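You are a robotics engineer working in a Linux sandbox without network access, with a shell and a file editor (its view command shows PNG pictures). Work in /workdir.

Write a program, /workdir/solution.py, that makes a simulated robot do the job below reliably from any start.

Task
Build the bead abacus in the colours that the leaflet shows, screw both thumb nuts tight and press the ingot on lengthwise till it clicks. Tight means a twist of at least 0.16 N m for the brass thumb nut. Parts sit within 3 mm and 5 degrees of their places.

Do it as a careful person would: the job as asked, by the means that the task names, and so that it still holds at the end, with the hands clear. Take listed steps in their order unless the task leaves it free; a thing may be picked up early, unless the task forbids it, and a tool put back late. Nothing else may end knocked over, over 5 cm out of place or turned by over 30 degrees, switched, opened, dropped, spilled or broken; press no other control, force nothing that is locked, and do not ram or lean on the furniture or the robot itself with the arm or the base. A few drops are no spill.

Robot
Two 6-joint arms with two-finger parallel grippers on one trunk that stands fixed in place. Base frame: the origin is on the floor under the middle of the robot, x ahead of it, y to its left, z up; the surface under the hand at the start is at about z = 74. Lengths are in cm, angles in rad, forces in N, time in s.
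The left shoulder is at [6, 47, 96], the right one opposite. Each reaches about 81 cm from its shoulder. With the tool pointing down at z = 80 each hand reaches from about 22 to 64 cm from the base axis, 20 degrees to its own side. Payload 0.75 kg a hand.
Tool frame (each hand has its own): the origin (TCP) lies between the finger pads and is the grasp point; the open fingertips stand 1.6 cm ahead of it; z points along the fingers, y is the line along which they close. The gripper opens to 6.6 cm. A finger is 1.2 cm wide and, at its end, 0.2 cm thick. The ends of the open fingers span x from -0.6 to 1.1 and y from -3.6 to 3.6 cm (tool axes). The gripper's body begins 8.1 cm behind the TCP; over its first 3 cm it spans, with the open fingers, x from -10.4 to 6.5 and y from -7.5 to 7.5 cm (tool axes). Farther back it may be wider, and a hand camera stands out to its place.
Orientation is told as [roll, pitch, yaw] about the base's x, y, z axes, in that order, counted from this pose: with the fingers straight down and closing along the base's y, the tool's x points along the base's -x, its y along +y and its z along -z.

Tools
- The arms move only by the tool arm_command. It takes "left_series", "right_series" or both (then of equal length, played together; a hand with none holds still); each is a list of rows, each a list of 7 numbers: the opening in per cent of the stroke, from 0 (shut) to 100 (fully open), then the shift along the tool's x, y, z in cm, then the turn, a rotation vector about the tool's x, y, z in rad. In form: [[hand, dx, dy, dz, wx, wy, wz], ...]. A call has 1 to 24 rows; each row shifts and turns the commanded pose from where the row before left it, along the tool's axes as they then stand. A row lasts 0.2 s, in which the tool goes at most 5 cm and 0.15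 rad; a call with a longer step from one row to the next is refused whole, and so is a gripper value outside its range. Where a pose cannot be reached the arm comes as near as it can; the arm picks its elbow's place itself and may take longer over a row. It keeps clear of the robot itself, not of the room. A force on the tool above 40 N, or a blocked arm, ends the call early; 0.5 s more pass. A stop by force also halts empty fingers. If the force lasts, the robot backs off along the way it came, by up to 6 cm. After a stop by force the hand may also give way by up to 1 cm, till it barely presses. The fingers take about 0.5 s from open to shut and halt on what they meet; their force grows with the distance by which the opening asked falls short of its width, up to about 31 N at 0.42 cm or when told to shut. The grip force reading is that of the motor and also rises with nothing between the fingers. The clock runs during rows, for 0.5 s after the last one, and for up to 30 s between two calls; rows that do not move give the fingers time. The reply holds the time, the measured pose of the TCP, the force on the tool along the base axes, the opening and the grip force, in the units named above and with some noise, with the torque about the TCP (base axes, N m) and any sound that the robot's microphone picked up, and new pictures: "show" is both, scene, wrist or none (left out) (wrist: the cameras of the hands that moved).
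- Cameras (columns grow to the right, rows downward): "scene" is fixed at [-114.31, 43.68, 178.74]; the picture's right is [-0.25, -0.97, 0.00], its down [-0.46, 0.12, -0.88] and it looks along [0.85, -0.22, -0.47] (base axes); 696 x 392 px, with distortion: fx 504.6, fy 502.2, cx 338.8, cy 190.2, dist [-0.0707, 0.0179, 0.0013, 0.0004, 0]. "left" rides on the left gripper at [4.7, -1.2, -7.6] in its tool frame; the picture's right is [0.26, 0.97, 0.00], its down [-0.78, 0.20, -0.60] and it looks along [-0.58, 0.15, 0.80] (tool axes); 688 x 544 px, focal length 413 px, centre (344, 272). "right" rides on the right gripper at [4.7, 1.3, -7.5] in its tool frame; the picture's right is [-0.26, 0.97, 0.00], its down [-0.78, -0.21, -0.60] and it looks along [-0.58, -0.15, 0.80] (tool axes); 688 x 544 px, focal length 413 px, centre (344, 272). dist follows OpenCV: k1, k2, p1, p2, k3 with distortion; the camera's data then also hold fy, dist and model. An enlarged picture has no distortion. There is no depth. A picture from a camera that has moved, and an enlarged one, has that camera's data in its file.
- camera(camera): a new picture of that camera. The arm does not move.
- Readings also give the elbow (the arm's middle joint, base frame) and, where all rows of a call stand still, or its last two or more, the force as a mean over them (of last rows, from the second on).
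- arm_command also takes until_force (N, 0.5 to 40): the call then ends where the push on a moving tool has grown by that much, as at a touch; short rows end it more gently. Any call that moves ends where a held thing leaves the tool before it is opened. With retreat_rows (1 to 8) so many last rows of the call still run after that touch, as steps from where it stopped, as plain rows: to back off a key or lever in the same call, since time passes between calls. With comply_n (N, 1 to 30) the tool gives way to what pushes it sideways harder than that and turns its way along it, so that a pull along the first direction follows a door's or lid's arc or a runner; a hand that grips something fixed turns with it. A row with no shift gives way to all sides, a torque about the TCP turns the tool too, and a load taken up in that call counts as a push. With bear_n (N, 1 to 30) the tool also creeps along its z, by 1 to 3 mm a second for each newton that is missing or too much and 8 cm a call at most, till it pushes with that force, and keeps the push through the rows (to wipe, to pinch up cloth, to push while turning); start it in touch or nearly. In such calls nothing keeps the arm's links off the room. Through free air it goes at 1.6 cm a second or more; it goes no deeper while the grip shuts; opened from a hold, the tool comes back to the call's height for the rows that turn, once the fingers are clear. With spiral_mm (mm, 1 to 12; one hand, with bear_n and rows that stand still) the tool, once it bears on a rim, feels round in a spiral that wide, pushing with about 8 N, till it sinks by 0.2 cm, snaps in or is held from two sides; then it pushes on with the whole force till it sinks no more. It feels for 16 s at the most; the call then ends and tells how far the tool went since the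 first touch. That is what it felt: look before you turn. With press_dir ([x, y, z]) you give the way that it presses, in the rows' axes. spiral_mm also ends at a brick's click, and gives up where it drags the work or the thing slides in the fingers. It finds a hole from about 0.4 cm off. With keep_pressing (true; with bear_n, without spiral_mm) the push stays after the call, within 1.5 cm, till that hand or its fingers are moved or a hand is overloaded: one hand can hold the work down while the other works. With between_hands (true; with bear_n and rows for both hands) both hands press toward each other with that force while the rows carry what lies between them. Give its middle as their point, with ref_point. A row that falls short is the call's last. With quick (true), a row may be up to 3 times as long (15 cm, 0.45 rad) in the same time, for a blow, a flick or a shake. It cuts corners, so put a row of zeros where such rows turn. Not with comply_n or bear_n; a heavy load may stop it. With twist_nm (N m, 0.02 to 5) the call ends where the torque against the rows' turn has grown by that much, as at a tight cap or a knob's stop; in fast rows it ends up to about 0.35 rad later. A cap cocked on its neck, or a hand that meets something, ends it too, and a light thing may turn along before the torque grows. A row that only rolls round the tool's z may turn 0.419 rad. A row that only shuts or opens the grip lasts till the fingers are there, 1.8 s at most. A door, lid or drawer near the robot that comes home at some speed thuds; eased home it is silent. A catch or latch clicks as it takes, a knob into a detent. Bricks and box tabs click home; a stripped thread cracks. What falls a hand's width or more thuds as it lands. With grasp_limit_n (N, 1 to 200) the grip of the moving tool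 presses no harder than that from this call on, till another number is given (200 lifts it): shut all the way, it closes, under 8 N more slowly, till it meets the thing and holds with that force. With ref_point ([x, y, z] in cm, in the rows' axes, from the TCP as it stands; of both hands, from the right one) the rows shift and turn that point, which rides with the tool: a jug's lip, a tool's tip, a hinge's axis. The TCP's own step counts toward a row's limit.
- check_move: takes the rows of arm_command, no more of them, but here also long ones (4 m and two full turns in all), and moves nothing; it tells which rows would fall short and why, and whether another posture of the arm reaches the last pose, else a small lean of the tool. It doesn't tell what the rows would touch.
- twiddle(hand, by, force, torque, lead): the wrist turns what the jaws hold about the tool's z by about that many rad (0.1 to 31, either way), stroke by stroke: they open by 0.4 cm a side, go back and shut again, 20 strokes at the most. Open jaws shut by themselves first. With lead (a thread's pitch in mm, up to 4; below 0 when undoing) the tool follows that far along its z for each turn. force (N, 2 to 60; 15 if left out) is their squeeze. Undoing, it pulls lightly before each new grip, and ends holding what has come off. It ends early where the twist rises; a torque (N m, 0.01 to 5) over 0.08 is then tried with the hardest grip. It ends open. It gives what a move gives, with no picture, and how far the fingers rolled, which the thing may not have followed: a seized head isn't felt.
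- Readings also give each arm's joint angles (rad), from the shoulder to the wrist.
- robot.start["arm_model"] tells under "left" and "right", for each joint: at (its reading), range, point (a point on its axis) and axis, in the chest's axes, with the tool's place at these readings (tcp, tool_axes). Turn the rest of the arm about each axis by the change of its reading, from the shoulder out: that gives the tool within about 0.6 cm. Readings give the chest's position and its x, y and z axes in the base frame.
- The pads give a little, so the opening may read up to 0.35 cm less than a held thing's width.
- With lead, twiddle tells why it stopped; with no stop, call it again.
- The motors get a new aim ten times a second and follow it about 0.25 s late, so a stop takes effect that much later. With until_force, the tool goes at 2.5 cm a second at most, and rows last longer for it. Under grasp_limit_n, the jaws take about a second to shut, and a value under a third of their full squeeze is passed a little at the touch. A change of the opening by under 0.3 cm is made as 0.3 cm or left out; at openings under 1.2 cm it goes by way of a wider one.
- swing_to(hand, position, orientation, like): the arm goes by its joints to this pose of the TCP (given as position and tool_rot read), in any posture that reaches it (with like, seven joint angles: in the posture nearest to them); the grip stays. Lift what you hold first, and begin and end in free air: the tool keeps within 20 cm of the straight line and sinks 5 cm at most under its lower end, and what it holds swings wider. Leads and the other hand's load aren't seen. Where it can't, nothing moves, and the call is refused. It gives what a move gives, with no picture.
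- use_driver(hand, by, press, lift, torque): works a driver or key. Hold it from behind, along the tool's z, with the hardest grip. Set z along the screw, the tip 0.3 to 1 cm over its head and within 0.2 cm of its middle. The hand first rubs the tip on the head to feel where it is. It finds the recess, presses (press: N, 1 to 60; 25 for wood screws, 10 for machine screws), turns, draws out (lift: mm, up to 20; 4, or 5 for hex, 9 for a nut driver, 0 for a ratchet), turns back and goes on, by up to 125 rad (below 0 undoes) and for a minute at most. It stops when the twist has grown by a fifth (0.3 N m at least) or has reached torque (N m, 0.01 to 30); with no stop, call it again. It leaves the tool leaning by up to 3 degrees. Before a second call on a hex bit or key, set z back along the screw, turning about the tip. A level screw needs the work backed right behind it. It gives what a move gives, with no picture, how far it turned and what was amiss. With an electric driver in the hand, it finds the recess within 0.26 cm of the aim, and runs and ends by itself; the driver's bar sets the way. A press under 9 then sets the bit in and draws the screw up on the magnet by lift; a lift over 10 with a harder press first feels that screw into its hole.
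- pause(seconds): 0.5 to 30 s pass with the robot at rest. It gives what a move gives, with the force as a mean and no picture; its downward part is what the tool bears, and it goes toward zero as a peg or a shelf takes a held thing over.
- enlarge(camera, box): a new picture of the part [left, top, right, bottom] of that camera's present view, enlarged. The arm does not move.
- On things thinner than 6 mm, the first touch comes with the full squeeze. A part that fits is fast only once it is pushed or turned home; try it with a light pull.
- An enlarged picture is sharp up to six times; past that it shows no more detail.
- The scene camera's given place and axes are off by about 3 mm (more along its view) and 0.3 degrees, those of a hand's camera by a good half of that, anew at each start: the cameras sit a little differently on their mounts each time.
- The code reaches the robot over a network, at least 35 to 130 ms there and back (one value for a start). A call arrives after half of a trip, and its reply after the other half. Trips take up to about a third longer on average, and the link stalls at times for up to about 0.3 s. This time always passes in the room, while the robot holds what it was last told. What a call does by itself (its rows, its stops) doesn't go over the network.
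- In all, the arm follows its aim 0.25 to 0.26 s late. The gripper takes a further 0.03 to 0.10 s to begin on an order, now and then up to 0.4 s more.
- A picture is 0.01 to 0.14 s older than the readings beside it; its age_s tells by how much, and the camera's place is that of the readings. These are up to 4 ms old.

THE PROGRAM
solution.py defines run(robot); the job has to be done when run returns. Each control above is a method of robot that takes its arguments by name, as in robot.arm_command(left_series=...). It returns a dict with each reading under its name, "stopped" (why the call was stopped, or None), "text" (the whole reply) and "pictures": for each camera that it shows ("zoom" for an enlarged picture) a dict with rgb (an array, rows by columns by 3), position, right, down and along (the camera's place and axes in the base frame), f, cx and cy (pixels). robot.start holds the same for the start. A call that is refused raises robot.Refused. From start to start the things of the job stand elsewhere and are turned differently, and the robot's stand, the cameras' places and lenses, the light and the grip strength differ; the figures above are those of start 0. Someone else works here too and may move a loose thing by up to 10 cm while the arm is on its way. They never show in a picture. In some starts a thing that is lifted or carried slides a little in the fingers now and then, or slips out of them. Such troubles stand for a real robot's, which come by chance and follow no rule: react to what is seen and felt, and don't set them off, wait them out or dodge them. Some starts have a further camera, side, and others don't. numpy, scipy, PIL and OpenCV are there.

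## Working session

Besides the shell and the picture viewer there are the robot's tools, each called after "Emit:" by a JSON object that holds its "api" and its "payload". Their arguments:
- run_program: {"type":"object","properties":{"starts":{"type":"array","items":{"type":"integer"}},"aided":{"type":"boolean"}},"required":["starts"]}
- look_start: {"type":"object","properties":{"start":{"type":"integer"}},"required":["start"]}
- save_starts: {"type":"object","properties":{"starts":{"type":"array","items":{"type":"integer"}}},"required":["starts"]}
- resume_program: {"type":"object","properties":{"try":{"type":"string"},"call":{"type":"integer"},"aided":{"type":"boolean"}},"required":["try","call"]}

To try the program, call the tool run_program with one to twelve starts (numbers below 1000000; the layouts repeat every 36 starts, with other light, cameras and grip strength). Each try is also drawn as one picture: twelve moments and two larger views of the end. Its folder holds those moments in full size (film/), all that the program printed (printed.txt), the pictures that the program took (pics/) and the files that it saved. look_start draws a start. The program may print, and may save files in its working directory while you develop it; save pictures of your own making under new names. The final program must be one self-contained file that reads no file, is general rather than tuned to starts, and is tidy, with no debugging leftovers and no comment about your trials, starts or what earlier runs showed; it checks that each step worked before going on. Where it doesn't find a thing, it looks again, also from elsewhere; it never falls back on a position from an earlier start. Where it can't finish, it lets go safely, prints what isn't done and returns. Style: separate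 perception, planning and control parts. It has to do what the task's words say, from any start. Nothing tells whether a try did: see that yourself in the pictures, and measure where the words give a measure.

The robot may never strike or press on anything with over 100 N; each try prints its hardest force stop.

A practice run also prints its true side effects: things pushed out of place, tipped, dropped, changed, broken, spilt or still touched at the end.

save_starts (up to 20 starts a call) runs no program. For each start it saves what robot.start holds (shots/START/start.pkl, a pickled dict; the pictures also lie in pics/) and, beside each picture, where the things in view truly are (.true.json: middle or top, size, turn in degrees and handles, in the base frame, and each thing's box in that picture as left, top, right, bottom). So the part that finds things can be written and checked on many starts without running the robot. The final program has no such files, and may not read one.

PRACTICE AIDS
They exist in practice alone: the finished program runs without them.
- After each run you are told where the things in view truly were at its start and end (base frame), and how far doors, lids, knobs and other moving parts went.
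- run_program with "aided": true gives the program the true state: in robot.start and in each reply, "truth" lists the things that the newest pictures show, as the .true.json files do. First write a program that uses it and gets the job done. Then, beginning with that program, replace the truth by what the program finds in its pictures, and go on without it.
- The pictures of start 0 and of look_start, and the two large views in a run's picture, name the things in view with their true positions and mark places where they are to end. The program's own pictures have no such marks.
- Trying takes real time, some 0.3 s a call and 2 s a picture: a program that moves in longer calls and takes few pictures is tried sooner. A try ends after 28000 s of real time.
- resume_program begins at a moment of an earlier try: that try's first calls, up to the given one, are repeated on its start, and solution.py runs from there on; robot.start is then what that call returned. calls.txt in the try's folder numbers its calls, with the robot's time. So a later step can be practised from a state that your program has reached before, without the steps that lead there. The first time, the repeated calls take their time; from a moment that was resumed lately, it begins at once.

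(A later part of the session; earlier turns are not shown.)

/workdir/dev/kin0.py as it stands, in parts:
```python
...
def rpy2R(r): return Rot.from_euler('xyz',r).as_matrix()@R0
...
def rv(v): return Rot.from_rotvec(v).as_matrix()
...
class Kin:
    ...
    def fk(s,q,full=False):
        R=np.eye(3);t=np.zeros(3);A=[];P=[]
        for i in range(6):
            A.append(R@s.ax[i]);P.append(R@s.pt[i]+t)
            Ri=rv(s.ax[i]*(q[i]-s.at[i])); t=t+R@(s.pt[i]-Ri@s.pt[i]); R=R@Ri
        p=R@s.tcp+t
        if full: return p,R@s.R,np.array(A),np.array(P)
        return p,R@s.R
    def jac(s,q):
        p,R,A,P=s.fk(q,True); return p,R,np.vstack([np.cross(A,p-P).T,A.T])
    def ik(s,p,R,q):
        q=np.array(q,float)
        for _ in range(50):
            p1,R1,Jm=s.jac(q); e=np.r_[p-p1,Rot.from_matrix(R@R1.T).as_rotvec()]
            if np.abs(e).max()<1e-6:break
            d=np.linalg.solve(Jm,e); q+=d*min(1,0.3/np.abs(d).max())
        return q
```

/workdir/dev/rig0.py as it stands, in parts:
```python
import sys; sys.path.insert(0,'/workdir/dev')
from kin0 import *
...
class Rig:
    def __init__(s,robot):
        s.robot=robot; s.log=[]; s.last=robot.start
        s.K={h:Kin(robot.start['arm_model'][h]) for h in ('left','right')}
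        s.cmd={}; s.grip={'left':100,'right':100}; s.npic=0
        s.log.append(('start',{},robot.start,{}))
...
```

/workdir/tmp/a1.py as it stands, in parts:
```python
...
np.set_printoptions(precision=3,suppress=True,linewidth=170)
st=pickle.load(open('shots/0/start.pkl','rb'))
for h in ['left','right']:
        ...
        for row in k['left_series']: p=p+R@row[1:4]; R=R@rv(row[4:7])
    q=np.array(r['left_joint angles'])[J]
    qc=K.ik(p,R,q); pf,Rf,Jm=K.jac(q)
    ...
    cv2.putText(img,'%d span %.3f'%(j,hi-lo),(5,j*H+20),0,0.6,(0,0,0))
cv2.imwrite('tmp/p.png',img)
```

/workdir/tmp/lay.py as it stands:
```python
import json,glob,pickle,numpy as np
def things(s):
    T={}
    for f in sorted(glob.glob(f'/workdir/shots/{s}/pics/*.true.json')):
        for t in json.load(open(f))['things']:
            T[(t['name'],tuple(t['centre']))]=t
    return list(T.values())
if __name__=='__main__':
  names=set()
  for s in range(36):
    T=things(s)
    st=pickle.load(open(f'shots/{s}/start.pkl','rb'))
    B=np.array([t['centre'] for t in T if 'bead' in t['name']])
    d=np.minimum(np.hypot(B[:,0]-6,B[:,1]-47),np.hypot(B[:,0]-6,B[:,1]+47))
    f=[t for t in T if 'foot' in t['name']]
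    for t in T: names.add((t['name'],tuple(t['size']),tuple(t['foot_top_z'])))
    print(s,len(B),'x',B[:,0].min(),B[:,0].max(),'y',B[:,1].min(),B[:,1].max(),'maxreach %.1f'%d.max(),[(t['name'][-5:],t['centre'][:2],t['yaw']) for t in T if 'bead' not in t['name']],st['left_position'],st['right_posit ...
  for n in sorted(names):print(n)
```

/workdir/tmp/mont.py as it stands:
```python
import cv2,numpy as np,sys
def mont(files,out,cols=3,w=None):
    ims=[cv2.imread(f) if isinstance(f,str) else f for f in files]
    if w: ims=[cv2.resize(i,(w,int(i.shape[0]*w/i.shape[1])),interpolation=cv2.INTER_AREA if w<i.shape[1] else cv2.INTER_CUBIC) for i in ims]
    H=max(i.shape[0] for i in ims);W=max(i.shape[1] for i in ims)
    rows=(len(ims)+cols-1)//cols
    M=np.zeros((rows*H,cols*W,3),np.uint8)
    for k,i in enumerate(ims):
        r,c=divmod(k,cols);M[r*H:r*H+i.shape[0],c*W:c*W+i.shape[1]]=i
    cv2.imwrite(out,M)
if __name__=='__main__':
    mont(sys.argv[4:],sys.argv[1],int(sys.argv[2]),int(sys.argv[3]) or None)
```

View /workdir/tmp/m1.png

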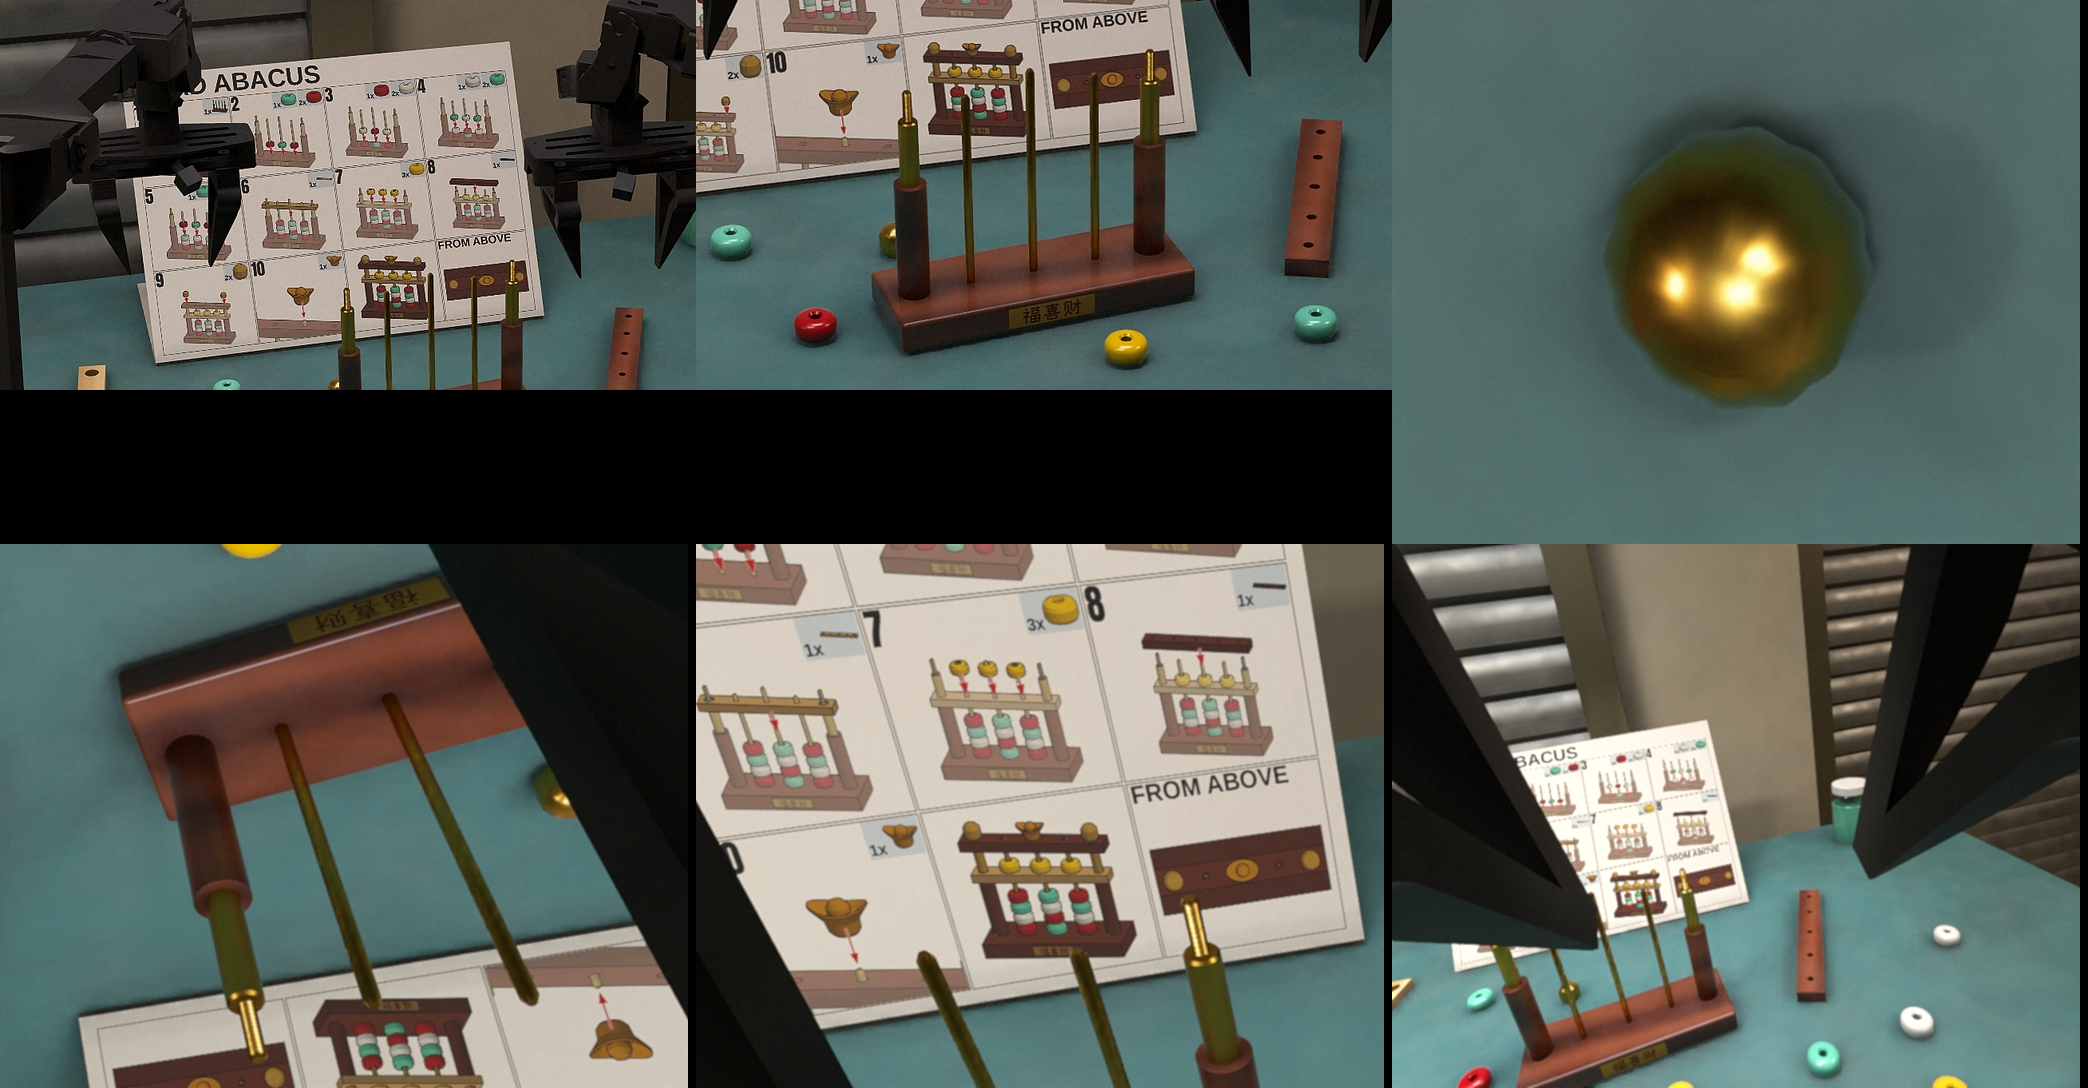

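```bash
cd /workdir; ls runs/006_start2/pics/*.png | wc -l; rm tmp/m1.png; python3 - <<'E'
import pickle,sys,cv2
sys.path.insert(0,'tmp')
from mont import mont
L=pickle.load(open('runs/006_start2/log.pkl','rb'))
ims=[(i,h,r['pictures'][h]['rgb'][...,::-1]) for i,(n,k,r,c) in enumerate(L) for h in ('left','right') if h in r['pictures']]
print(len(ims))
mont([ims[i][2] for i in (2,3,6,10,12,14,24,30,31)],'tmp/m1.png',3,560)
print([t.get('box') for t in L[3][2]['truth']])
E
```

```text
33
32
[None, None, None, None, None, None, None, None, None, None, None, None, None, None, None, None]
```

View /workdir/tmp/m1.png

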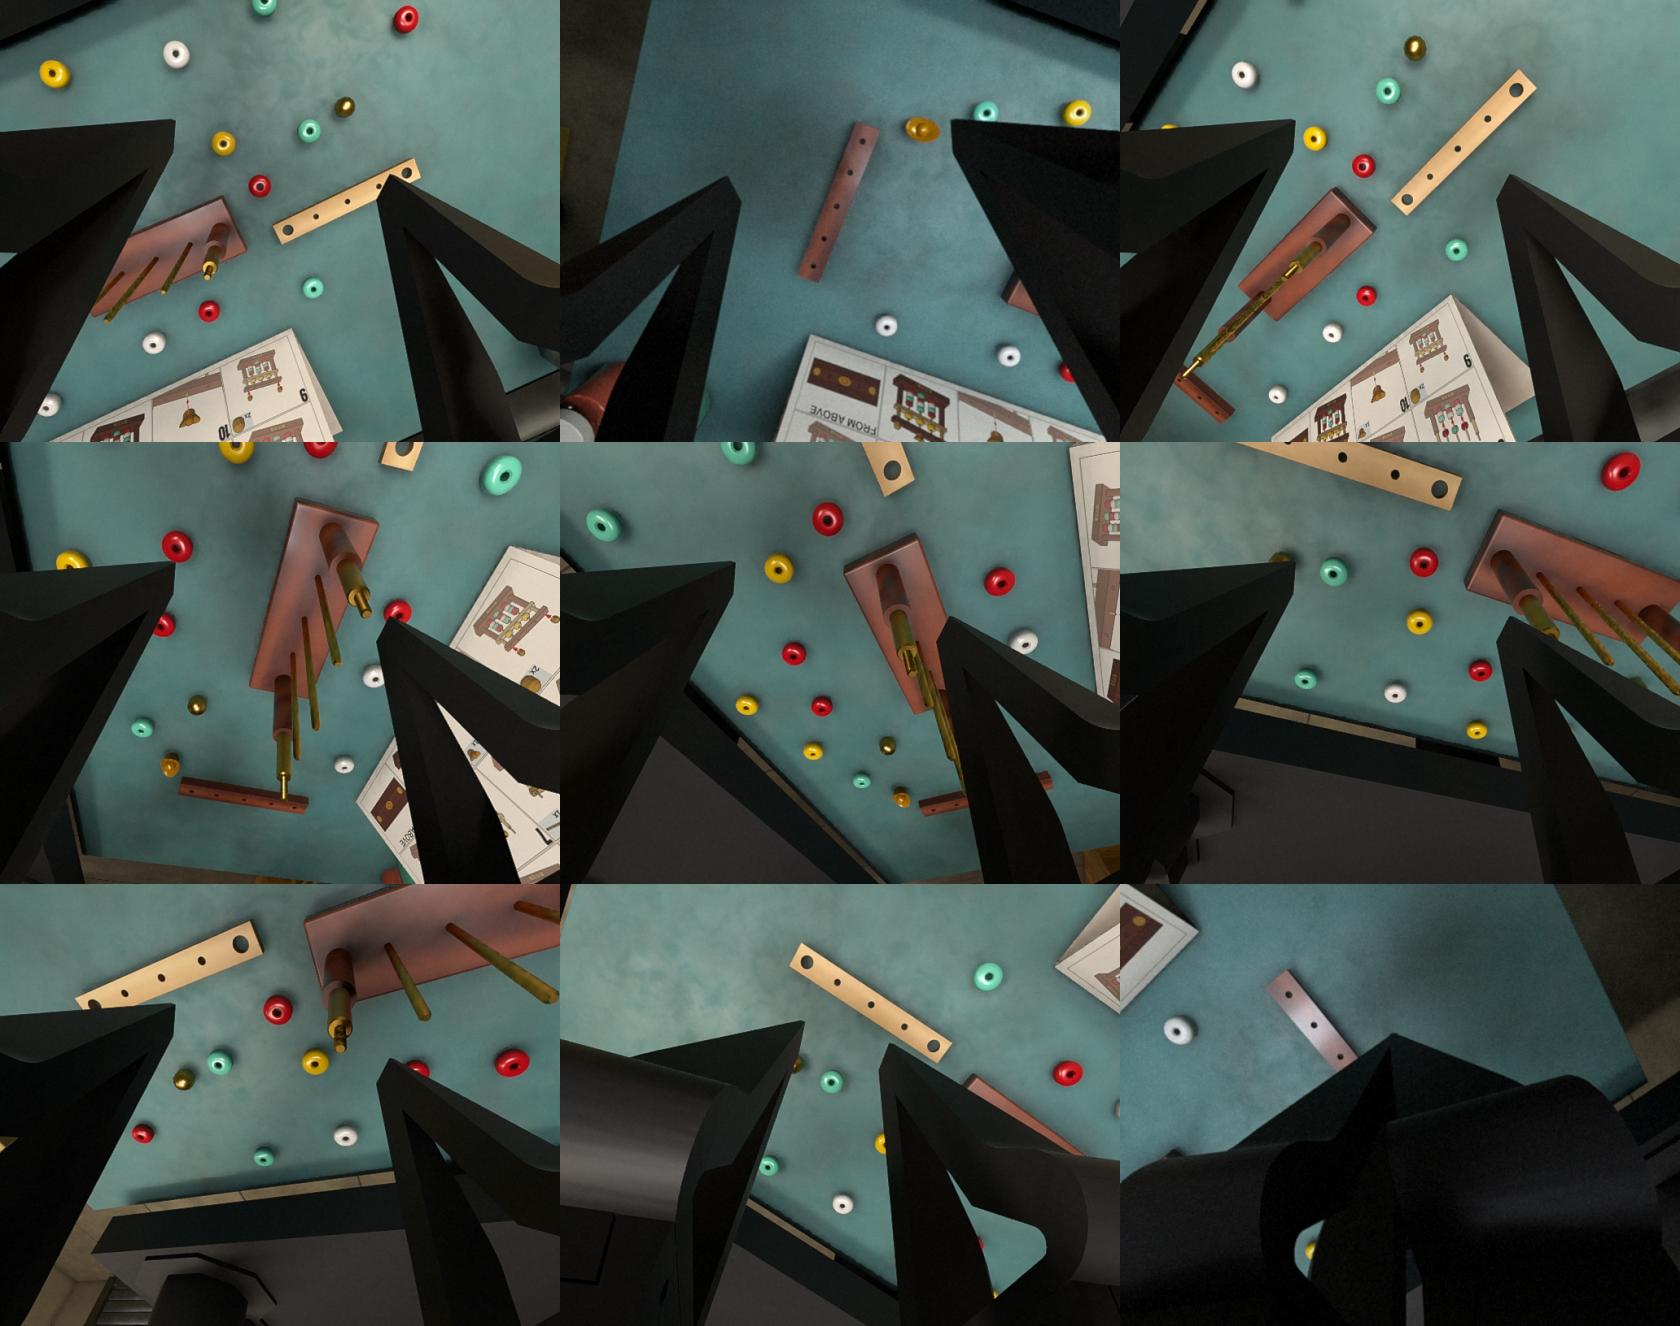

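```bash
cd /workdir; cat > dev/vis0.py <<'E'
import sys; sys.path.insert(0,'/workdir/dev')
from kin0 import *
import cv2
from scipy import ndimage as ndi
class Cam:
    def __init__(s,p):
        s.rgb=p['rgb']; s.f=p['f']; s.c=np.array([p['cx'],p['cy']])-0.5; s.t=np.array(p['position'],float)
        U,_,V=np.linalg.svd(np.c_[p['right'],p['down'],p['along']]); s.R=U@V
        s.t0=s.t.copy(); s.R0=s.R.copy()
        s.img=cv2.GaussianBlur(s.rgb.astype(np.float32),(0,0),0.7)
    def proj(s,P):
        Q=(np.asarray(P)-s.t)@s.R; return Q[...,:2]/Q[...,2:]*s.f+s.c
    def ray(s,uv):
        uv=np.asarray(uv,float); return np.concatenate([(uv-s.c)/s.f,np.ones(uv.shape[:-1]+(1,))],-1)@s.R.T
    def hit(s,uv,z):
        d=s.ray(uv); return s.t+d*((z-s.t[2])/d[...,2:])
    def samp(s,uv,img=None):
        img=s.img if img is None else img
        return cv2.remap(img,uv[...,0].astype(np.float32),uv[...,1].astype(np.float32),cv2.INTER_LINEAR,borderMode=cv2.BORDER_REPLICATE)
def lathe(prof,n=48):
    a=np.arange(n)*2*np.pi/n
    return np.array([[r*np.cos(t),r*np.sin(t),z] for r,z in prof for t in a])
def beadpts(R=1.45,H=1.6,e=0.65):
    a=np.linspace(0,np.pi/2,7)
    return lathe([(R-e+e*np.cos(t),sg*(H/2-e+e*np.sin(t))) for t in a for sg in (1,-1)])
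def outline(cam,P,step=3):
    uv=cam.proj(P); h=cv2.convexHull(uv.astype(np.float32),returnPoints=False).ravel()
    a=uv[h]; b=np.roll(a,-1,0); L=np.linalg.norm(b-a,axis=1); S=np.r_[0,np.cumsum(L)]
    n=int(np.clip(S[-1]/step,16,200)); s=(np.arange(n)+.5)*S[-1]/n; k=np.searchsorted(S,s)-1; w=((s-S[k])/L[k])[:,None]
    A=P[h];B=np.roll(A,-1,0); d=(b-a)[k]/L[k,None]; N=np.c_[d[:,1],-d[:,0]]
    return A[k]*(1-w)+B[k]*w,N
def edges(cam,uv,N,rad,step=0.5):
    s=np.arange(-rad-1,rad+1.01,step); V=cam.samp(uv[:,None]+N[:,None]*s[None,:,None])
    G=np.linalg.norm(V[:,2:]-V[:,:-2],axis=-1); k=G[:,1:-1].argmax(1)+1; i=np.arange(len(uv))
    a,b,c=G[i,k-1],G[i,k],G[i,k+1]; off=np.clip(0.5*(a-c)/np.minimum(a-2*b+c,-1e-6),-.5,.5)
    H,W=cam.rgb.shape[:2]; ok=(uv[:,0]>rad+1)&(uv[:,0]<W-rad-2)&(uv[:,1]>rad+1)&(uv[:,1]<H-rad-2)&(b>=a)&(b>=c)
    return s[k+1]+off*step,b*ok
def blobs(cam):
    I=cam.img+4; L=np.log(I); u=L[...,0]-L[...,1]; v=L[...,2]-L[...,1]; g=L[...,1]
    tab=(u<-0.12)&(I[...,1]>45)
    k=lambda a:cv2.GaussianBlur(cv2.resize(a,None,fx=.25,fy=.25,interpolation=cv2.INTER_AREA),(0,0),8)
    w=k(tab.astype(np.float32))+1e-4
    bg=[cv2.resize(k(a*tab)/w,a.shape[::-1]) for a in (u,v,g)]
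    fg=((u-bg[0]>0.2)&(I.max(2)>70))|(g-bg[2]>0.2)
    fg=ndi.binary_fill_holes(ndi.binary_closing(fg,iterations=2)); fg=ndi.binary_opening(fg,iterations=3)
    n,lab,st,ce=cv2.connectedComponentsWithStats(fg.astype(np.uint8)); out=[]
    for i in range(1,n):
        P=cam.hit(ce[i],74.8)
        if (P-cam.t)@cam.R[:,2]<0: continue
        A=cv2.contourArea(cv2.convexHull(cam.proj(P+BP).astype(np.float32)))
        if 0.7<st[i,4]/A<1.35: out.append(ce[i])
    return np.array(out)
BP=beadpts()
E
cat > tmp/a2.py <<'E'
import sys; sys.path.insert(0,'/workdir/dev');sys.path.insert(0,'/workdir/tmp')
from vis0 import *
from lay import things
from scipy.optimize import least_squares
np.set_printoptions(precision=2,suppress=True,linewidth=170)
def solve(cam,B):
    uv=blobs(cam)
    if len(uv)<3: return None
    best=None
    d=cam.ray(uv); d/=np.linalg.norm(d,axis=1)[:,None]; D=B-cam.t; D/=np.linalg.norm(D,axis=1)[:,None]
    for i in range(len(uv)):
        for j in np.where(D@d[i]>np.cos(0.2))[0]:
            R=rv(np.cross(d[i],D[j])); c=(d@R.T)@D.T; sc=np.exp(-(np.arccos(np.clip(c.max(1),-1,1))/0.05)**2).sum()
            if best is None or sc>best[0]: best=(sc,c.argmax(1),np.arccos(np.clip(c.max(1),-1,1))<0.07)
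    if best is None or best[2].sum()<3: return None
    _,j,ok=best
    def setp(x): cam.t=cam.t0+x[:3]; cam.R=rv(x[3:])@cam.R0
    def f(x): setp(x); return np.r_[(cam.proj(B[j[ok]])-uv[ok]).ravel(),x[:3]/1.5,x[3:]/.06]
    r=least_squares(f,np.zeros(6),loss='soft_l1'); x=r.x; setp(x)
    use=j[ok][np.linalg.norm(cam.proj(B[j[ok]])-uv[ok],axis=1)<4]
    if len(use)<4: return None
    C=[];
    for b in use:   # free fit of each bead
        p=B[b].copy()
        for rad in (4,2,2):
            P,N=outline(cam,p+BP,2); u=cam.proj(P); o,g=edges(cam,u,N,rad); w=(g>6)*1.
            rr=least_squares(lambda y:w*(((cam.proj(P+np.r_[y,0])-u)*N).sum(1)-o),np.zeros(2),loss='cauchy',f_scale=.5); p[:2]+=rr.x
        C.append(cam.proj(p))
    C=np.array(C)
    def f(x): setp(x); return np.r_[(cam.proj(B[use])-C).ravel()/.5,x[:3]/3,x[3:]/.1]
    r=least_squares(f,x); setp(r.x)
    return r.x,B[use],C,np.sqrt(np.mean((cam.proj(B[use])-C)**2))
if __name__=='__main__':
  data={}
  for s in (2,16,23):
    L=pickle.load(open(f'runs/006_start{s}/log.pkl','rb'))
    B=np.array(sorted({tuple(t['centre']) for n,k,r,c in L for t in r.get('truth',[]) if 'bead' in t['name']}|{tuple(t['centre']) for t in things(s) if 'bead' in t['name']}))
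    print(s,len(B))
    for h in ('left','right'):
      for i,(n,k,r,c) in enumerate(L):
        if h not in r['pictures']: continue
        cam=Cam(r['pictures'][h]); o=solve(cam,B)
        if o is None: continue
        Rt=rpy2R(r[h+'_tool_rot']); pt=np.array(r[h+'_position']); dR=rv(o[0][3:])
        dp=cam.t+dR@(pt-cam.t0)-pt
        q=np.array(r[h+'_joint angles'])[J]
        K=Kin(L[0][2]['arm_model'][h]); Jm=K.jac(q)[2]
        if s==2: print(h,i,len(o[1]),'%.2f'%o[3],'dtcp',dp,'rot tool deg',np.degrees(o[0][3:]@Rt),'dq',np.degrees(np.linalg.solve(Jm,np.r_[dp,o[0][3:]])),'q',q)
        data.setdefault((s,h),[]).append((q,pt,Rt,cam.t0,cam.R0,o[1],o[2],o[0]))
  pickle.dump(data,open('tmp/cal.pkl','wb'))
E
python3 tmp/a2.py
```

```text
2 15
left 0 5 0.47 dtcp [1.18 0.36 0.35] rot tool deg [1.5  1.98 2.09] dq [-2.93  1.78 -2.84  2.36  1.67 -4.83] q [0.68 0.02 1.49 0.   1.65 0.68]
left 3 10 0.47 dtcp [-0.21 -0.37  0.04] rot tool deg [-0.31 -0.57  1.73] dq [ 0.64 -0.32  0.29 -0.05 -0.54 -1.18] q [0.61 0.47 0.93 0.   2.2  0.01]
left 4 8 1.01 dtcp [-0.03  0.16 -0.38] rot tool deg [ 0.63 -1.03  2.07] dq [-0.38 -1.05  2.14  0.53 -2.12 -2.28] q [0.79 0.36 1.22 0.   1.86 0.  ]
left 5 8 0.62 dtcp [-0.42 -0.09 -0.05] rot tool deg [-0.72 -0.67  1.74] dq [ 0.32 -1.82  2.85 -0.02 -2.01 -1.44] q [ 0.35  0.49  0.95  0.    2.08 -0.69]
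left 6 4 0.50 dtcp [-0.25 -0.29  0.04] rot tool deg [-0.22 -0.54  1.79] dq [ 0.59 -0.41  0.53 -0.21 -0.66 -1.18] q [ 0.7   0.32  1.39  0.    1.47 -0.01]
left 7 5 0.68 dtcp [ 0.3   0.38 -0.42] rot tool deg [ 0.2  -1.61  2.  ] dq [-1.23 -0.53  1.58  1.31 -1.94 -3.35] q [ 0.7   0.31  1.39 -0.    1.47 -0.87]
left 8 9 0.96 dtcp [-0.17  0.39 -0.52] rot tool deg [-1.75 -0.59  1.86] dq [-0.72 -1.68  3.48  0.85 -3.44 -2.65] q [ 0.53  0.31  1.4  -0.    1.47 -1.74]
left 9 7 1.01 dtcp [-0.14  0.51 -0.49] rot tool deg [-2.01  0.78  1.85] dq [-1.07 -1.88  3.82  1.31 -3.64 -3.01] q [ 0.44  0.37  1.29 -0.    1.5  -2.61]
left 10 5 0.38 dtcp [ 0.12 -0.49  0.3 ] rot tool deg [0.59 0.69 2.13] dq [ 0.76  0.15 -0.83 -0.62  0.05 -1.31] q [ 0.47  0.36  1.33 -0.    1.49 -3.05]
left 11 9 0.57 dtcp [ 0.06 -0.16  0.06] rot tool deg [-0.47  0.41  2.01] dq [ 0.21 -0.17  0.13 -0.15 -0.56 -1.78] q [ 0.54  0.28  1.45 -0.    1.45 -2.04]
left 12 5 0.53 dtcp [ 0.3  -0.44 -0.32] rot tool deg [0.02 0.01 2.09] dq [ 0.3   1.12 -1.22  0.04  0.12 -1.8 ] q [ 0.49  0.48  1.13 -0.08  1.73 -3.06]
left 13 5 0.32 dtcp [ 0.07 -0.3  -0.04] rot tool deg [-0.04  0.59  1.95] dq [ 0.24  0.05 -0.03 -0.01 -0.59 -1.7 ] q [ 0.59  0.63  0.86 -0.1   1.7  -3.06]
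left 14 5 0.16 dtcp [-0.02 -0.16  0.04] rot tool deg [-0.02  0.86  1.71] dq [ 0.18 -0.57  0.87 -0.04 -1.14 -1.51] q [ 0.66  0.58  0.99 -0.12  1.63 -3.06]
left 15 5 1.35 dtcp [-0.06 -1.14 -0.06] rot tool deg [2.34 0.42 2.12] dq [  1.75  21.01 -41.85  -3.13  20.84  -3.7 ] q [ 0.61  1.09  0.25 -0.12  1.85 -2.99]
left 16 4 1.17 dtcp [-0.97 -2.11 -0.06] rot tool deg [6.12 1.86 2.44] dq [ 4.39  3.09 -5.69 -6.42  2.1  -0.1 ] q [ 0.61  1.1   0.25 -0.1   1.85 -2.99]
left 17 4 0.25 dtcp [ 0.96  0.45 -0.75] rot tool deg [-1.7  -1.32  2.54] dq [-2.1   0.98 -0.41  2.16 -1.67 -4.4 ] q [ 0.51  0.22  1.35 -0.34  1.54 -2.28]
right 0 4 0.06 dtcp [-0.4  -1.03 -0.18] rot tool deg [-2.61  2.21  1.63] dq [-1.63 -3.44  5.47  3.2  -3.22  0.36] q [ 1.06  0.31  1.17 -0.    1.68  1.06]
right 4 4 0.48 dtcp [-0.31 -0.6  -0.17] rot tool deg [-3.03 -0.51  0.72] dq [-1.57 -1.78  2.96  2.69 -1.69 -0.03] q [0.78 0.36 1.22 0.   1.86 0.  ]
right 6 4 0.17 dtcp [-1.01  0.61  0.46] rot tool deg [-1.6   0.25  3.57] dq [ 0.71 -0.7   0.17  1.63  0.79  4.13] q [ 0.7   0.32  1.39  0.    1.47 -0.01]
right 7 8 0.42 dtcp [-0.62 -0.19  0.15] rot tool deg [-1.56 -2.32  2.73] dq [-0.93 -1.45  1.88  2.76 -0.75  1.52] q [ 0.7   0.31  1.39 -0.    1.47 -0.86]
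right 8 5 0.35 dtcp [-0.55 -0.24  0.15] rot tool deg [ 0.91 -2.76  2.86] dq [-1.2  -1.53  1.99  2.85 -0.9   1.36] q [ 0.53  0.3   1.4  -0.    1.46 -1.74]
right 11 6 0.41 dtcp [-0.21 -0.17  0.03] rot tool deg [ 1.35 -2.81  2.47] dq [-1.48 -0.46  0.63  3.09 -0.07  0.63] q [ 0.53  0.27  1.45 -0.    1.45 -2.05]
16 15
23 15
```

```bash
cd /workdir; cat > tmp/a3.py <<'E'
import sys; sys.path.insert(0,'/workdir/dev');sys.path.insert(0,'/workdir/tmp')
from vis0 import *
from scipy.optimize import least_squares
np.set_printoptions(precision=2,suppress=True,linewidth=170)
data=pickle.load(open('tmp/cal.pkl','rb'))
st=pickle.load(open('shots/0/start.pkl','rb'))
for (s,h),D in data.items():
    K=Kin(st['arm_model'][h]); D=D[1:] 
    Bs=sorted({tuple(b) for d in D for b in d[5]}); idx=[[Bs.index(tuple(b)) for b in d[5]] for d in D]; Bs=np.array(Bs)
    Js=[K.jac(d[0])[2] for d in D]
    def model(x,k,lens):
        q,pt,Rt,ct,cR,B,C,_=D[k]; e=Js[k]@x[:6]; dR=rv(e[3:])
        t=pt+e[:3]+dR@(ct-pt+Rt@x[6:9]); R=dR@cR@rv(x[9:12])
        P=Bs[idx[k]]+np.c_[x[16:].reshape(-1,2),np.zeros(len(Bs))][idx[k]]
        Q=(P-t)@R; u=Q[:,:2]/Q[:,2:]
        if lens: u=u*(1+x[12]+x[13]*(u**2).sum(1,keepdims=True))+x[14:16]/413.4
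        return u*413.4+[343.5,271.5]-C
    for lens in (0,1):
        f=lambda x:np.r_[np.concatenate([model(x,k,lens).ravel() for k in range(len(D))])/.5,x[:6]/.05,x[6:9]/.2,x[9:12]/.004,x[12:14]/.05,x[14:16]/3,x[16:]/.03]
        r=least_squares(f,np.zeros(16+2*len(Bs)),loss='soft_l1'); x=r.x
        print(s,h,'dq',np.degrees(x[:6]),'cam',x[6:9],np.degrees(x[9:12]),'lens',x[12:14]*100,x[14:16])
        if lens: print('    rms',np.array([np.sqrt((model(x,k,lens)**2).mean()) for k in range(len(D))]))
E
python3 tmp/a3.py
```

```text
2 left dq [ 0.2  -0.11  0.3   0.06 -0.75 -1.74] cam [ 0.12 -0.03 -0.02] [ 0.01 -0.04  0.  ] lens [0. 0.] [-0.  0.]
2 left dq [ 0.2  -0.18  0.46  0.05 -0.87 -1.77] cam [-0.01 -0.06  0.07] [ 0.2  -0.07 -0.01] lens [-0.58  0.31] [-1.11 -1.08]
    rms [0.51 1.52 0.97 0.37 1.54 0.78 0.57 0.23 0.59 0.56 0.48 0.64 3.18 3.   1.37]
2 right dq [-1.09 -0.86  0.77  2.85  0.02  1.26] cam [0.09 0.06 0.22] [-0.13 -0.03 -0.01] lens [-0.  0.] [-0.  0.]
2 right dq [-1.06 -0.83  0.73  2.82  0.04  1.22] cam [0.13 0.09 0.23] [-0.14  0.02  0.02] lens [ 0.19 -0.48] [ 0.87 -0.55]
    rms [2.04 1.   0.52 0.74 0.38]
16 left dq [-0.55  0.44 -0.28  1.11  1.08 -3.59] cam [ 0.06 -0.05 -0.14] [-0.17 -0.22 -0.08] lens [ 0. -0.] [-0.  0.]
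16 left dq [-0.55  0.4  -0.26  1.11  1.07 -3.51] cam [ 0.07  0.02 -0.13] [-0.15 -0.11 -0.04] lens [-0.17  0.62] [ 1.9  -0.03]
    rms [0.94 1.81 0.77 0.67 1.05 0.54 0.61 0.63 1.22 0.82 0.5  2.44 2.12 1.64 0.44]
16 right dq [-0.31  0.04 -0.56  0.86  0.93  1.92] cam [-0.06  0.15  0.12] [-0.21  0.07  0.05] lens [-0. -0.] [ 0. -0.]
16 right dq [-0.32  0.04 -0.57  0.86  0.94  1.89] cam [-0.03  0.17  0.15] [-0.16  0.09  0.06] lens [ 0.04 -0.03] [ 0.42 -0.73]
    rms [0.51 0.47 1.37 0.69 1.66]
23 left dq [ 1.38  1.17 -1.4  -4.07  0.97  0.39] cam [ 0.41 -0.11 -0.24] [-0.22 -0.11 -0.08] lens [-0.  0.] [ 0. -0.]
23 left dq [ 1.38  1.19 -1.34 -4.08  0.89  0.43] cam [ 0.2  -0.05 -0.03] [ 0.1  -0.06 -0.05] lens [-1.16  0.54] [ 0.67 -2.02]
    rms [0.95 1.28 1.89 0.75 0.83 0.59 1.16 2.26 2.75 1.23 1.05 1.37]
23 right dq [ 0.75  0.39 -0.49 -2.23  0.09  2.74] cam [-0.21 -0.15  0.21] [0.16 0.11 0.12] lens [0. 0.] [0. 0.]
23 right dq [ 0.76  0.41 -0.56 -2.23  0.13  2.64] cam [-0.01  0.   -0.03] [0.02 0.17 0.15] lens [0.87 0.21] [1.79 0.56]
    rms [0.61 0.81 0.69 2.53 0.62 0.46 0.44 2.91 0.48 0.68 3.44 0.9  0.6 ]
```

```bash
cd /workdir
cat > tmp/a4.py <<'E'
import sys; sys.path.insert(0,'/workdir/dev')
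from vis0 import *
import json
p=json.load(open('runs/004_start0/pics/002_zoom.json')); p['rgb']=cv2.imread('runs/004_start0/pics/002_zoom.png')
cam=Cam(p); a=np.radians(-84); ex=np.array([np.cos(a),np.sin(a),0])
S=60
xs=np.arange(-12*S,12*S)/S; zs=np.arange(19*S,-1*S,-1)/S
P=np.array([54.7,5.4,74])+xs[None,:,None]*ex+zs[:,None,None]*np.array([0,0,1.])
im=cam.samp(cam.proj(P),cam.rgb); im=np.clip(im*1.5,0,255).astype(np.uint8)
for x in range(-12,12):
    cv2.line(im,((x+12)*S,0),((x+12)*S,im.shape[0]),(200,200,200),1); cv2.putText(im,str(x),((x+12)*S+2,im.shape[0]-5),0,.5,(0,255,255))
for z in range(0,19):
    cv2.line(im,(0,(19-z)*S),(im.shape[1],(19-z)*S),(200,200,200),1); cv2.putText(im,str(z),(2,(19-z)*S-2),0,.5,(0,255,255))
cv2.imwrite('tmp/p.png',im)
E
python3 tmp/a4.py
```

```text
(no output)
```

View /workdir/tmp/p.png

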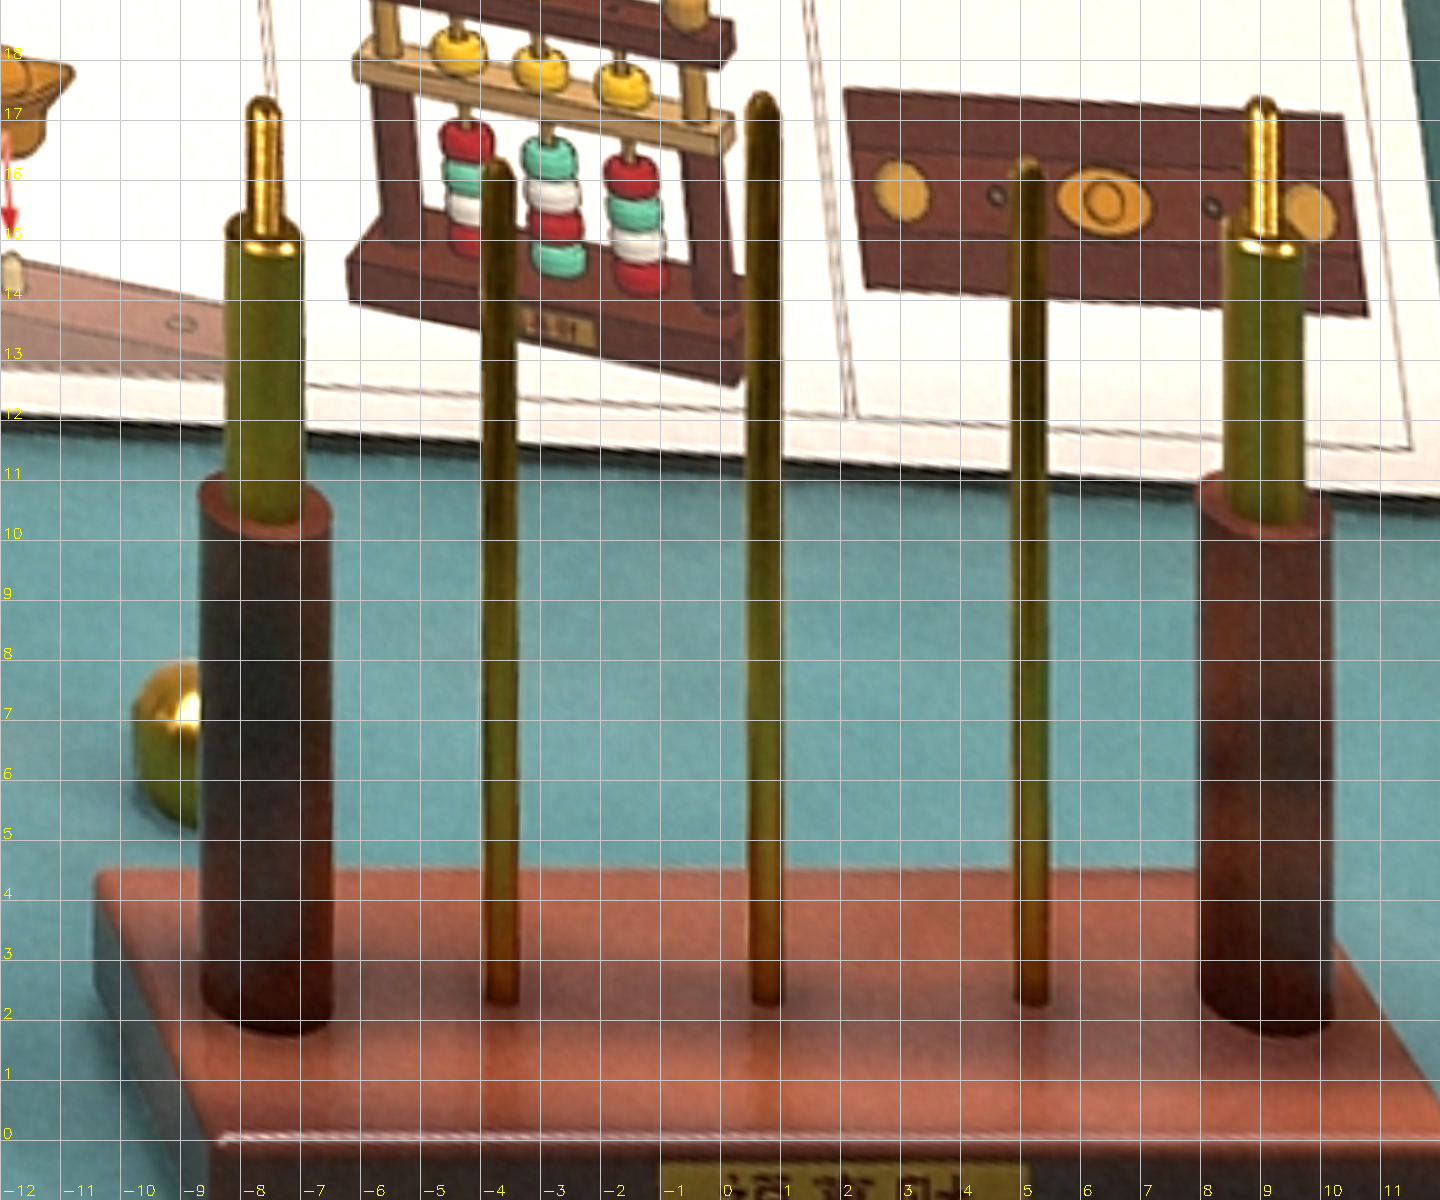

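```bash
cd /workdir
cat > tmp/a5.py <<'E'
import sys; sys.path.insert(0,'/workdir/dev')
from kin0 import *
np.set_printoptions(precision=4,suppress=True,linewidth=170)
for s in (2,16,23):
  L=pickle.load(open(f'runs/006_start{s}/log.pkl','rb'))
  for h in ('left','right'):
    K=Kin(L[0][2]['arm_model'][h]); T=[];E=[]
    for i,(n,k,r,c) in enumerate(L):
        if h not in r['pictures']: continue
        p=r['pictures'][h]; q=np.array(r[h+'_joint angles'])[J]; qs=np.round(q/(2*np.pi/4096))*(2*np.pi/4096)
        for qq in (q,qs):
            pt,Rt=K.fk(qq); T.append(np.r_[Rt.T@(p['position']-pt),Rot.from_matrix(Rt.T@np.c_[p['right'],p['down'],p['along']]).as_rotvec()])
        if 3<=i<=9: E.append(K.ik(*c[h],q)-q)
    T=np.array(T); print(s,h,T[1::2].mean(0),T[0::2].std(0),T[1::2].std(0))
    if h=='left': print(np.array(E)*1000)
E
python3 tmp/a5.py
```

```text
2 left [ 4.7571 -1.2763 -7.6253 -0.5435 -0.4189  1.265 ] [0.0542 0.0819 0.037  0.0017 0.0009 0.0008] [0.063  0.0842 0.0447 0.0017 0.0013 0.0008]
[[ -3.2054   3.5769 -41.3478  -0.0147  20.6212  -5.7067]
 [  0.331  -34.3253   0.4221  -2.994   -2.7794  -0.6935]
 [  0.0171  -3.6582 -28.2824  -0.6109   9.3494  -8.1117]
 [  2.066  -30.1764   0.6105  -1.9813  -2.916    9.3121]
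 [  2.0967 -28.1763  -3.3895   2.3801  -6.1888  -7.2552]
 [ -3.4164 -26.2126  -5.3362   2.1796  -1.8678  -7.8789]
 [ -6.6925 -12.5197 -11.3378   2.5596  -2.1373  -9.6096]]
2 right [ 4.7203  1.2232 -7.5009 -0.4473 -0.5831  1.7607] [0.0768 0.0502 0.0331 0.0013 0.0008 0.0008] [0.0821 0.0475 0.0414 0.0015 0.0009 0.001 ]
16 left [ 4.7627 -1.2601 -7.6295 -0.5436 -0.4193  1.2653] [0.046  0.0764 0.0236 0.0013 0.0007 0.0006] [0.0468 0.0805 0.0281 0.0014 0.0009 0.001 ]
[[ -2.07    10.2887 -47.7431  -0.0629  31.1837  -2.8354]
 [  0.4619 -25.4792 -16.3436  -0.053   18.0192  -2.8456]
 [ -1.8135   8.9216 -44.5263  -3.6017  26.8962  -6.1856]
 [  3.1951 -23.3085 -17.274   -2.0374  16.9795   9.1396]
 [  3.2627 -23.4706 -17.0352   2.3737  16.6391 -11.3961]
 [ -5.3074 -16.6544 -23.7642  -0.8017  18.9338  -4.0794]
 [ -6.6851   0.9768 -33.6132   1.5616  23.6204  -7.9061]]
16 right [ 4.7488  1.2198 -7.5011 -0.4491 -0.5828  1.7601] [0.0738 0.038  0.0374 0.0014 0.0013 0.0005] [0.0762 0.0391 0.0472 0.0015 0.0014 0.0009]
23 left [ 4.7054 -1.2692 -7.621  -0.5435 -0.4189  1.2636] [0.0766 0.0614 0.0479 0.0012 0.0013 0.0008] [0.0827 0.0619 0.0448 0.0012 0.0011 0.001 ]
[[ -5.0524   3.2058 -31.5562   2.0826  27.0507  -0.7635]
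 [  0.4783 -25.4998  -9.259    0.0508  14.9261  -2.7904]
 [  0.1676   6.8992 -39.4069  -2.4925  29.7747  -8.1657]
 [  9.211  -21.3051 -22.1851  -2.9696  21.8582  16.1939]
 [  7.2321 -18.3962 -25.0507  -0.5654  21.5561  -6.3875]
 [ -0.3326 -19.4797 -21.9275  -5.7491  18.8962  -2.0645]
 [ -1.6564   4.2046 -33.8577  -5.3856  23.6034  -3.8383]]
23 right [ 4.6862  1.2468 -7.5143 -0.4489 -0.5824  1.7586] [0.0356 0.0655 0.028  0.0014 0.0009 0.0011] [0.0333 0.068  0.0396 0.0014 0.0012 0.0012]
```

```bash
cd /workdir; cat > tmp/a5.py <<'E'
import sys; sys.path.insert(0,'/workdir/dev')
from kin0 import *
np.set_printoptions(precision=4,suppress=True,linewidth=170)
for s in (2,16):
  L=pickle.load(open(f'runs/006_start{s}/log.pkl','rb'))
  for h in ('left','right'):
    K=Kin(L[0][2]['arm_model'][h]); T=[];E=[]
    for i,(n,k,r,c) in enumerate(L):
        if h not in r['pictures']: continue
        p=r['pictures'][h]; q=np.array(r[h+'_joint angles'])[J]
        pt,Rt=np.array(r[h+'_position']),rpy2R(r[h+'_tool_rot'])
        T.append(np.r_[Rt.T@(p['position']-pt),Rot.from_matrix(Rt.T@np.c_[p['right'],p['down'],p['along']]).as_rotvec()])
        E.append(np.r_[K.fk(q)[0]-pt,r['chest position'],np.array(r['chest axes'])[[0,0,1],[1,2,2]]])
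    T=np.array(T); print(s,h,T.mean(0),T.std(0))
    if h=='left' and s==2: print(np.array(E)[:10]);print(T[:10])
T=[]
for s in range(36):
    r=pickle.load(open(f'shots/{s}/start.pkl','rb')); row=[]
    for h in ('left','right'):
        p=r['pictures'][h];pt,Rt=np.array(r[h+'_position']),rpy2R(r[h+'_tool_rot'])
        row+=list(np.r_[Rt.T@(p['position']-pt),Rot.from_matrix(Rt.T@np.c_[p['right'],p['down'],p['along']]).as_rotvec()])
    T.append(row)
print(np.mean(T,0),np.std(T,0),sep='\n')
E
python3 tmp/a5.py
```

```text
2 left [ 4.7461 -1.2764 -7.6209 -0.543  -0.4187  1.2653] [0.0556 0.0873 0.0188 0.001  0.0009 0.0006]
[[-0.0386 -0.0183  0.0246 -0.01   -0.01   96.     -0.0002  0.      0.    ]
 [ 0.0045  0.0461 -0.0068 -0.01   -0.01   96.      0.      0.      0.    ]
 [-0.0011  0.0289 -0.0109 -0.01   -0.01   96.      0.      0.      0.    ]
 [-0.0351 -0.0189 -0.0184 -0.01   -0.01   96.      0.      0.      0.    ]
 [ 0.0228  0.0201 -0.0097 -0.01   -0.01   96.      0.      0.      0.    ]
 [ 0.0115  0.0247 -0.0155 -0.01   -0.01   96.      0.      0.      0.    ]
 [-0.0335  0.0352 -0.0288 -0.01   -0.01   96.      0.      0.      0.    ]
 [ 0.0234 -0.015   0.0003 -0.01   -0.01   96.      0.      0.      0.    ]
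 [ 0.0138 -0.0028  0.0511 -0.01   -0.01   96.      0.      0.      0.    ]
 [-0.011  -0.0309 -0.0366 -0.01   -0.01   96.      0.      0.      0.    ]]
[[ 4.6877 -1.1467 -7.6403 -0.5449 -0.4189  1.2645]
 [ 4.7758 -1.1528 -7.5993 -0.5448 -0.4173  1.2655]
 [ 4.7959 -1.1651 -7.6271 -0.5445 -0.4177  1.2649]
 [ 4.8067 -1.1979 -7.6344 -0.5432 -0.4177  1.2655]
 [ 4.7646 -1.1399 -7.6549 -0.5435 -0.4176  1.2668]
 [ 4.8092 -1.2077 -7.6087 -0.5429 -0.418   1.2658]
 [ 4.8009 -1.3063 -7.6414 -0.5428 -0.4177  1.2655]
 [ 4.7799 -1.3304 -7.6318 -0.5428 -0.4191  1.2653]
 [ 4.7083 -1.3427 -7.613  -0.5423 -0.4197  1.2644]
 [ 4.8181 -1.2999 -7.6152 -0.5425 -0.4198  1.265 ]]
2 right [ 4.7152  1.2205 -7.5083 -0.4479 -0.5829  1.7602] [0.0679 0.0358 0.0196 0.001  0.0007 0.0005]
16 left [ 4.7489 -1.2664 -7.6222 -0.5437 -0.4191  1.2649] [0.0414 0.0851 0.0183 0.0012 0.0008 0.0006]
16 right [ 4.7226  1.2224 -7.5106 -0.4486 -0.5827  1.76  ] [0.0706 0.0335 0.0217 0.001  0.0013 0.0007]
[ 4.712  -1.2259 -7.635  -0.5438 -0.4184  1.264   4.7013  1.2635 -7.4938 -0.4482 -0.5825  1.7589]
[0.0752 0.0681 0.0188 0.001  0.0011 0.0012 0.0638 0.0514 0.0205 0.0012 0.0011 0.0011]
```

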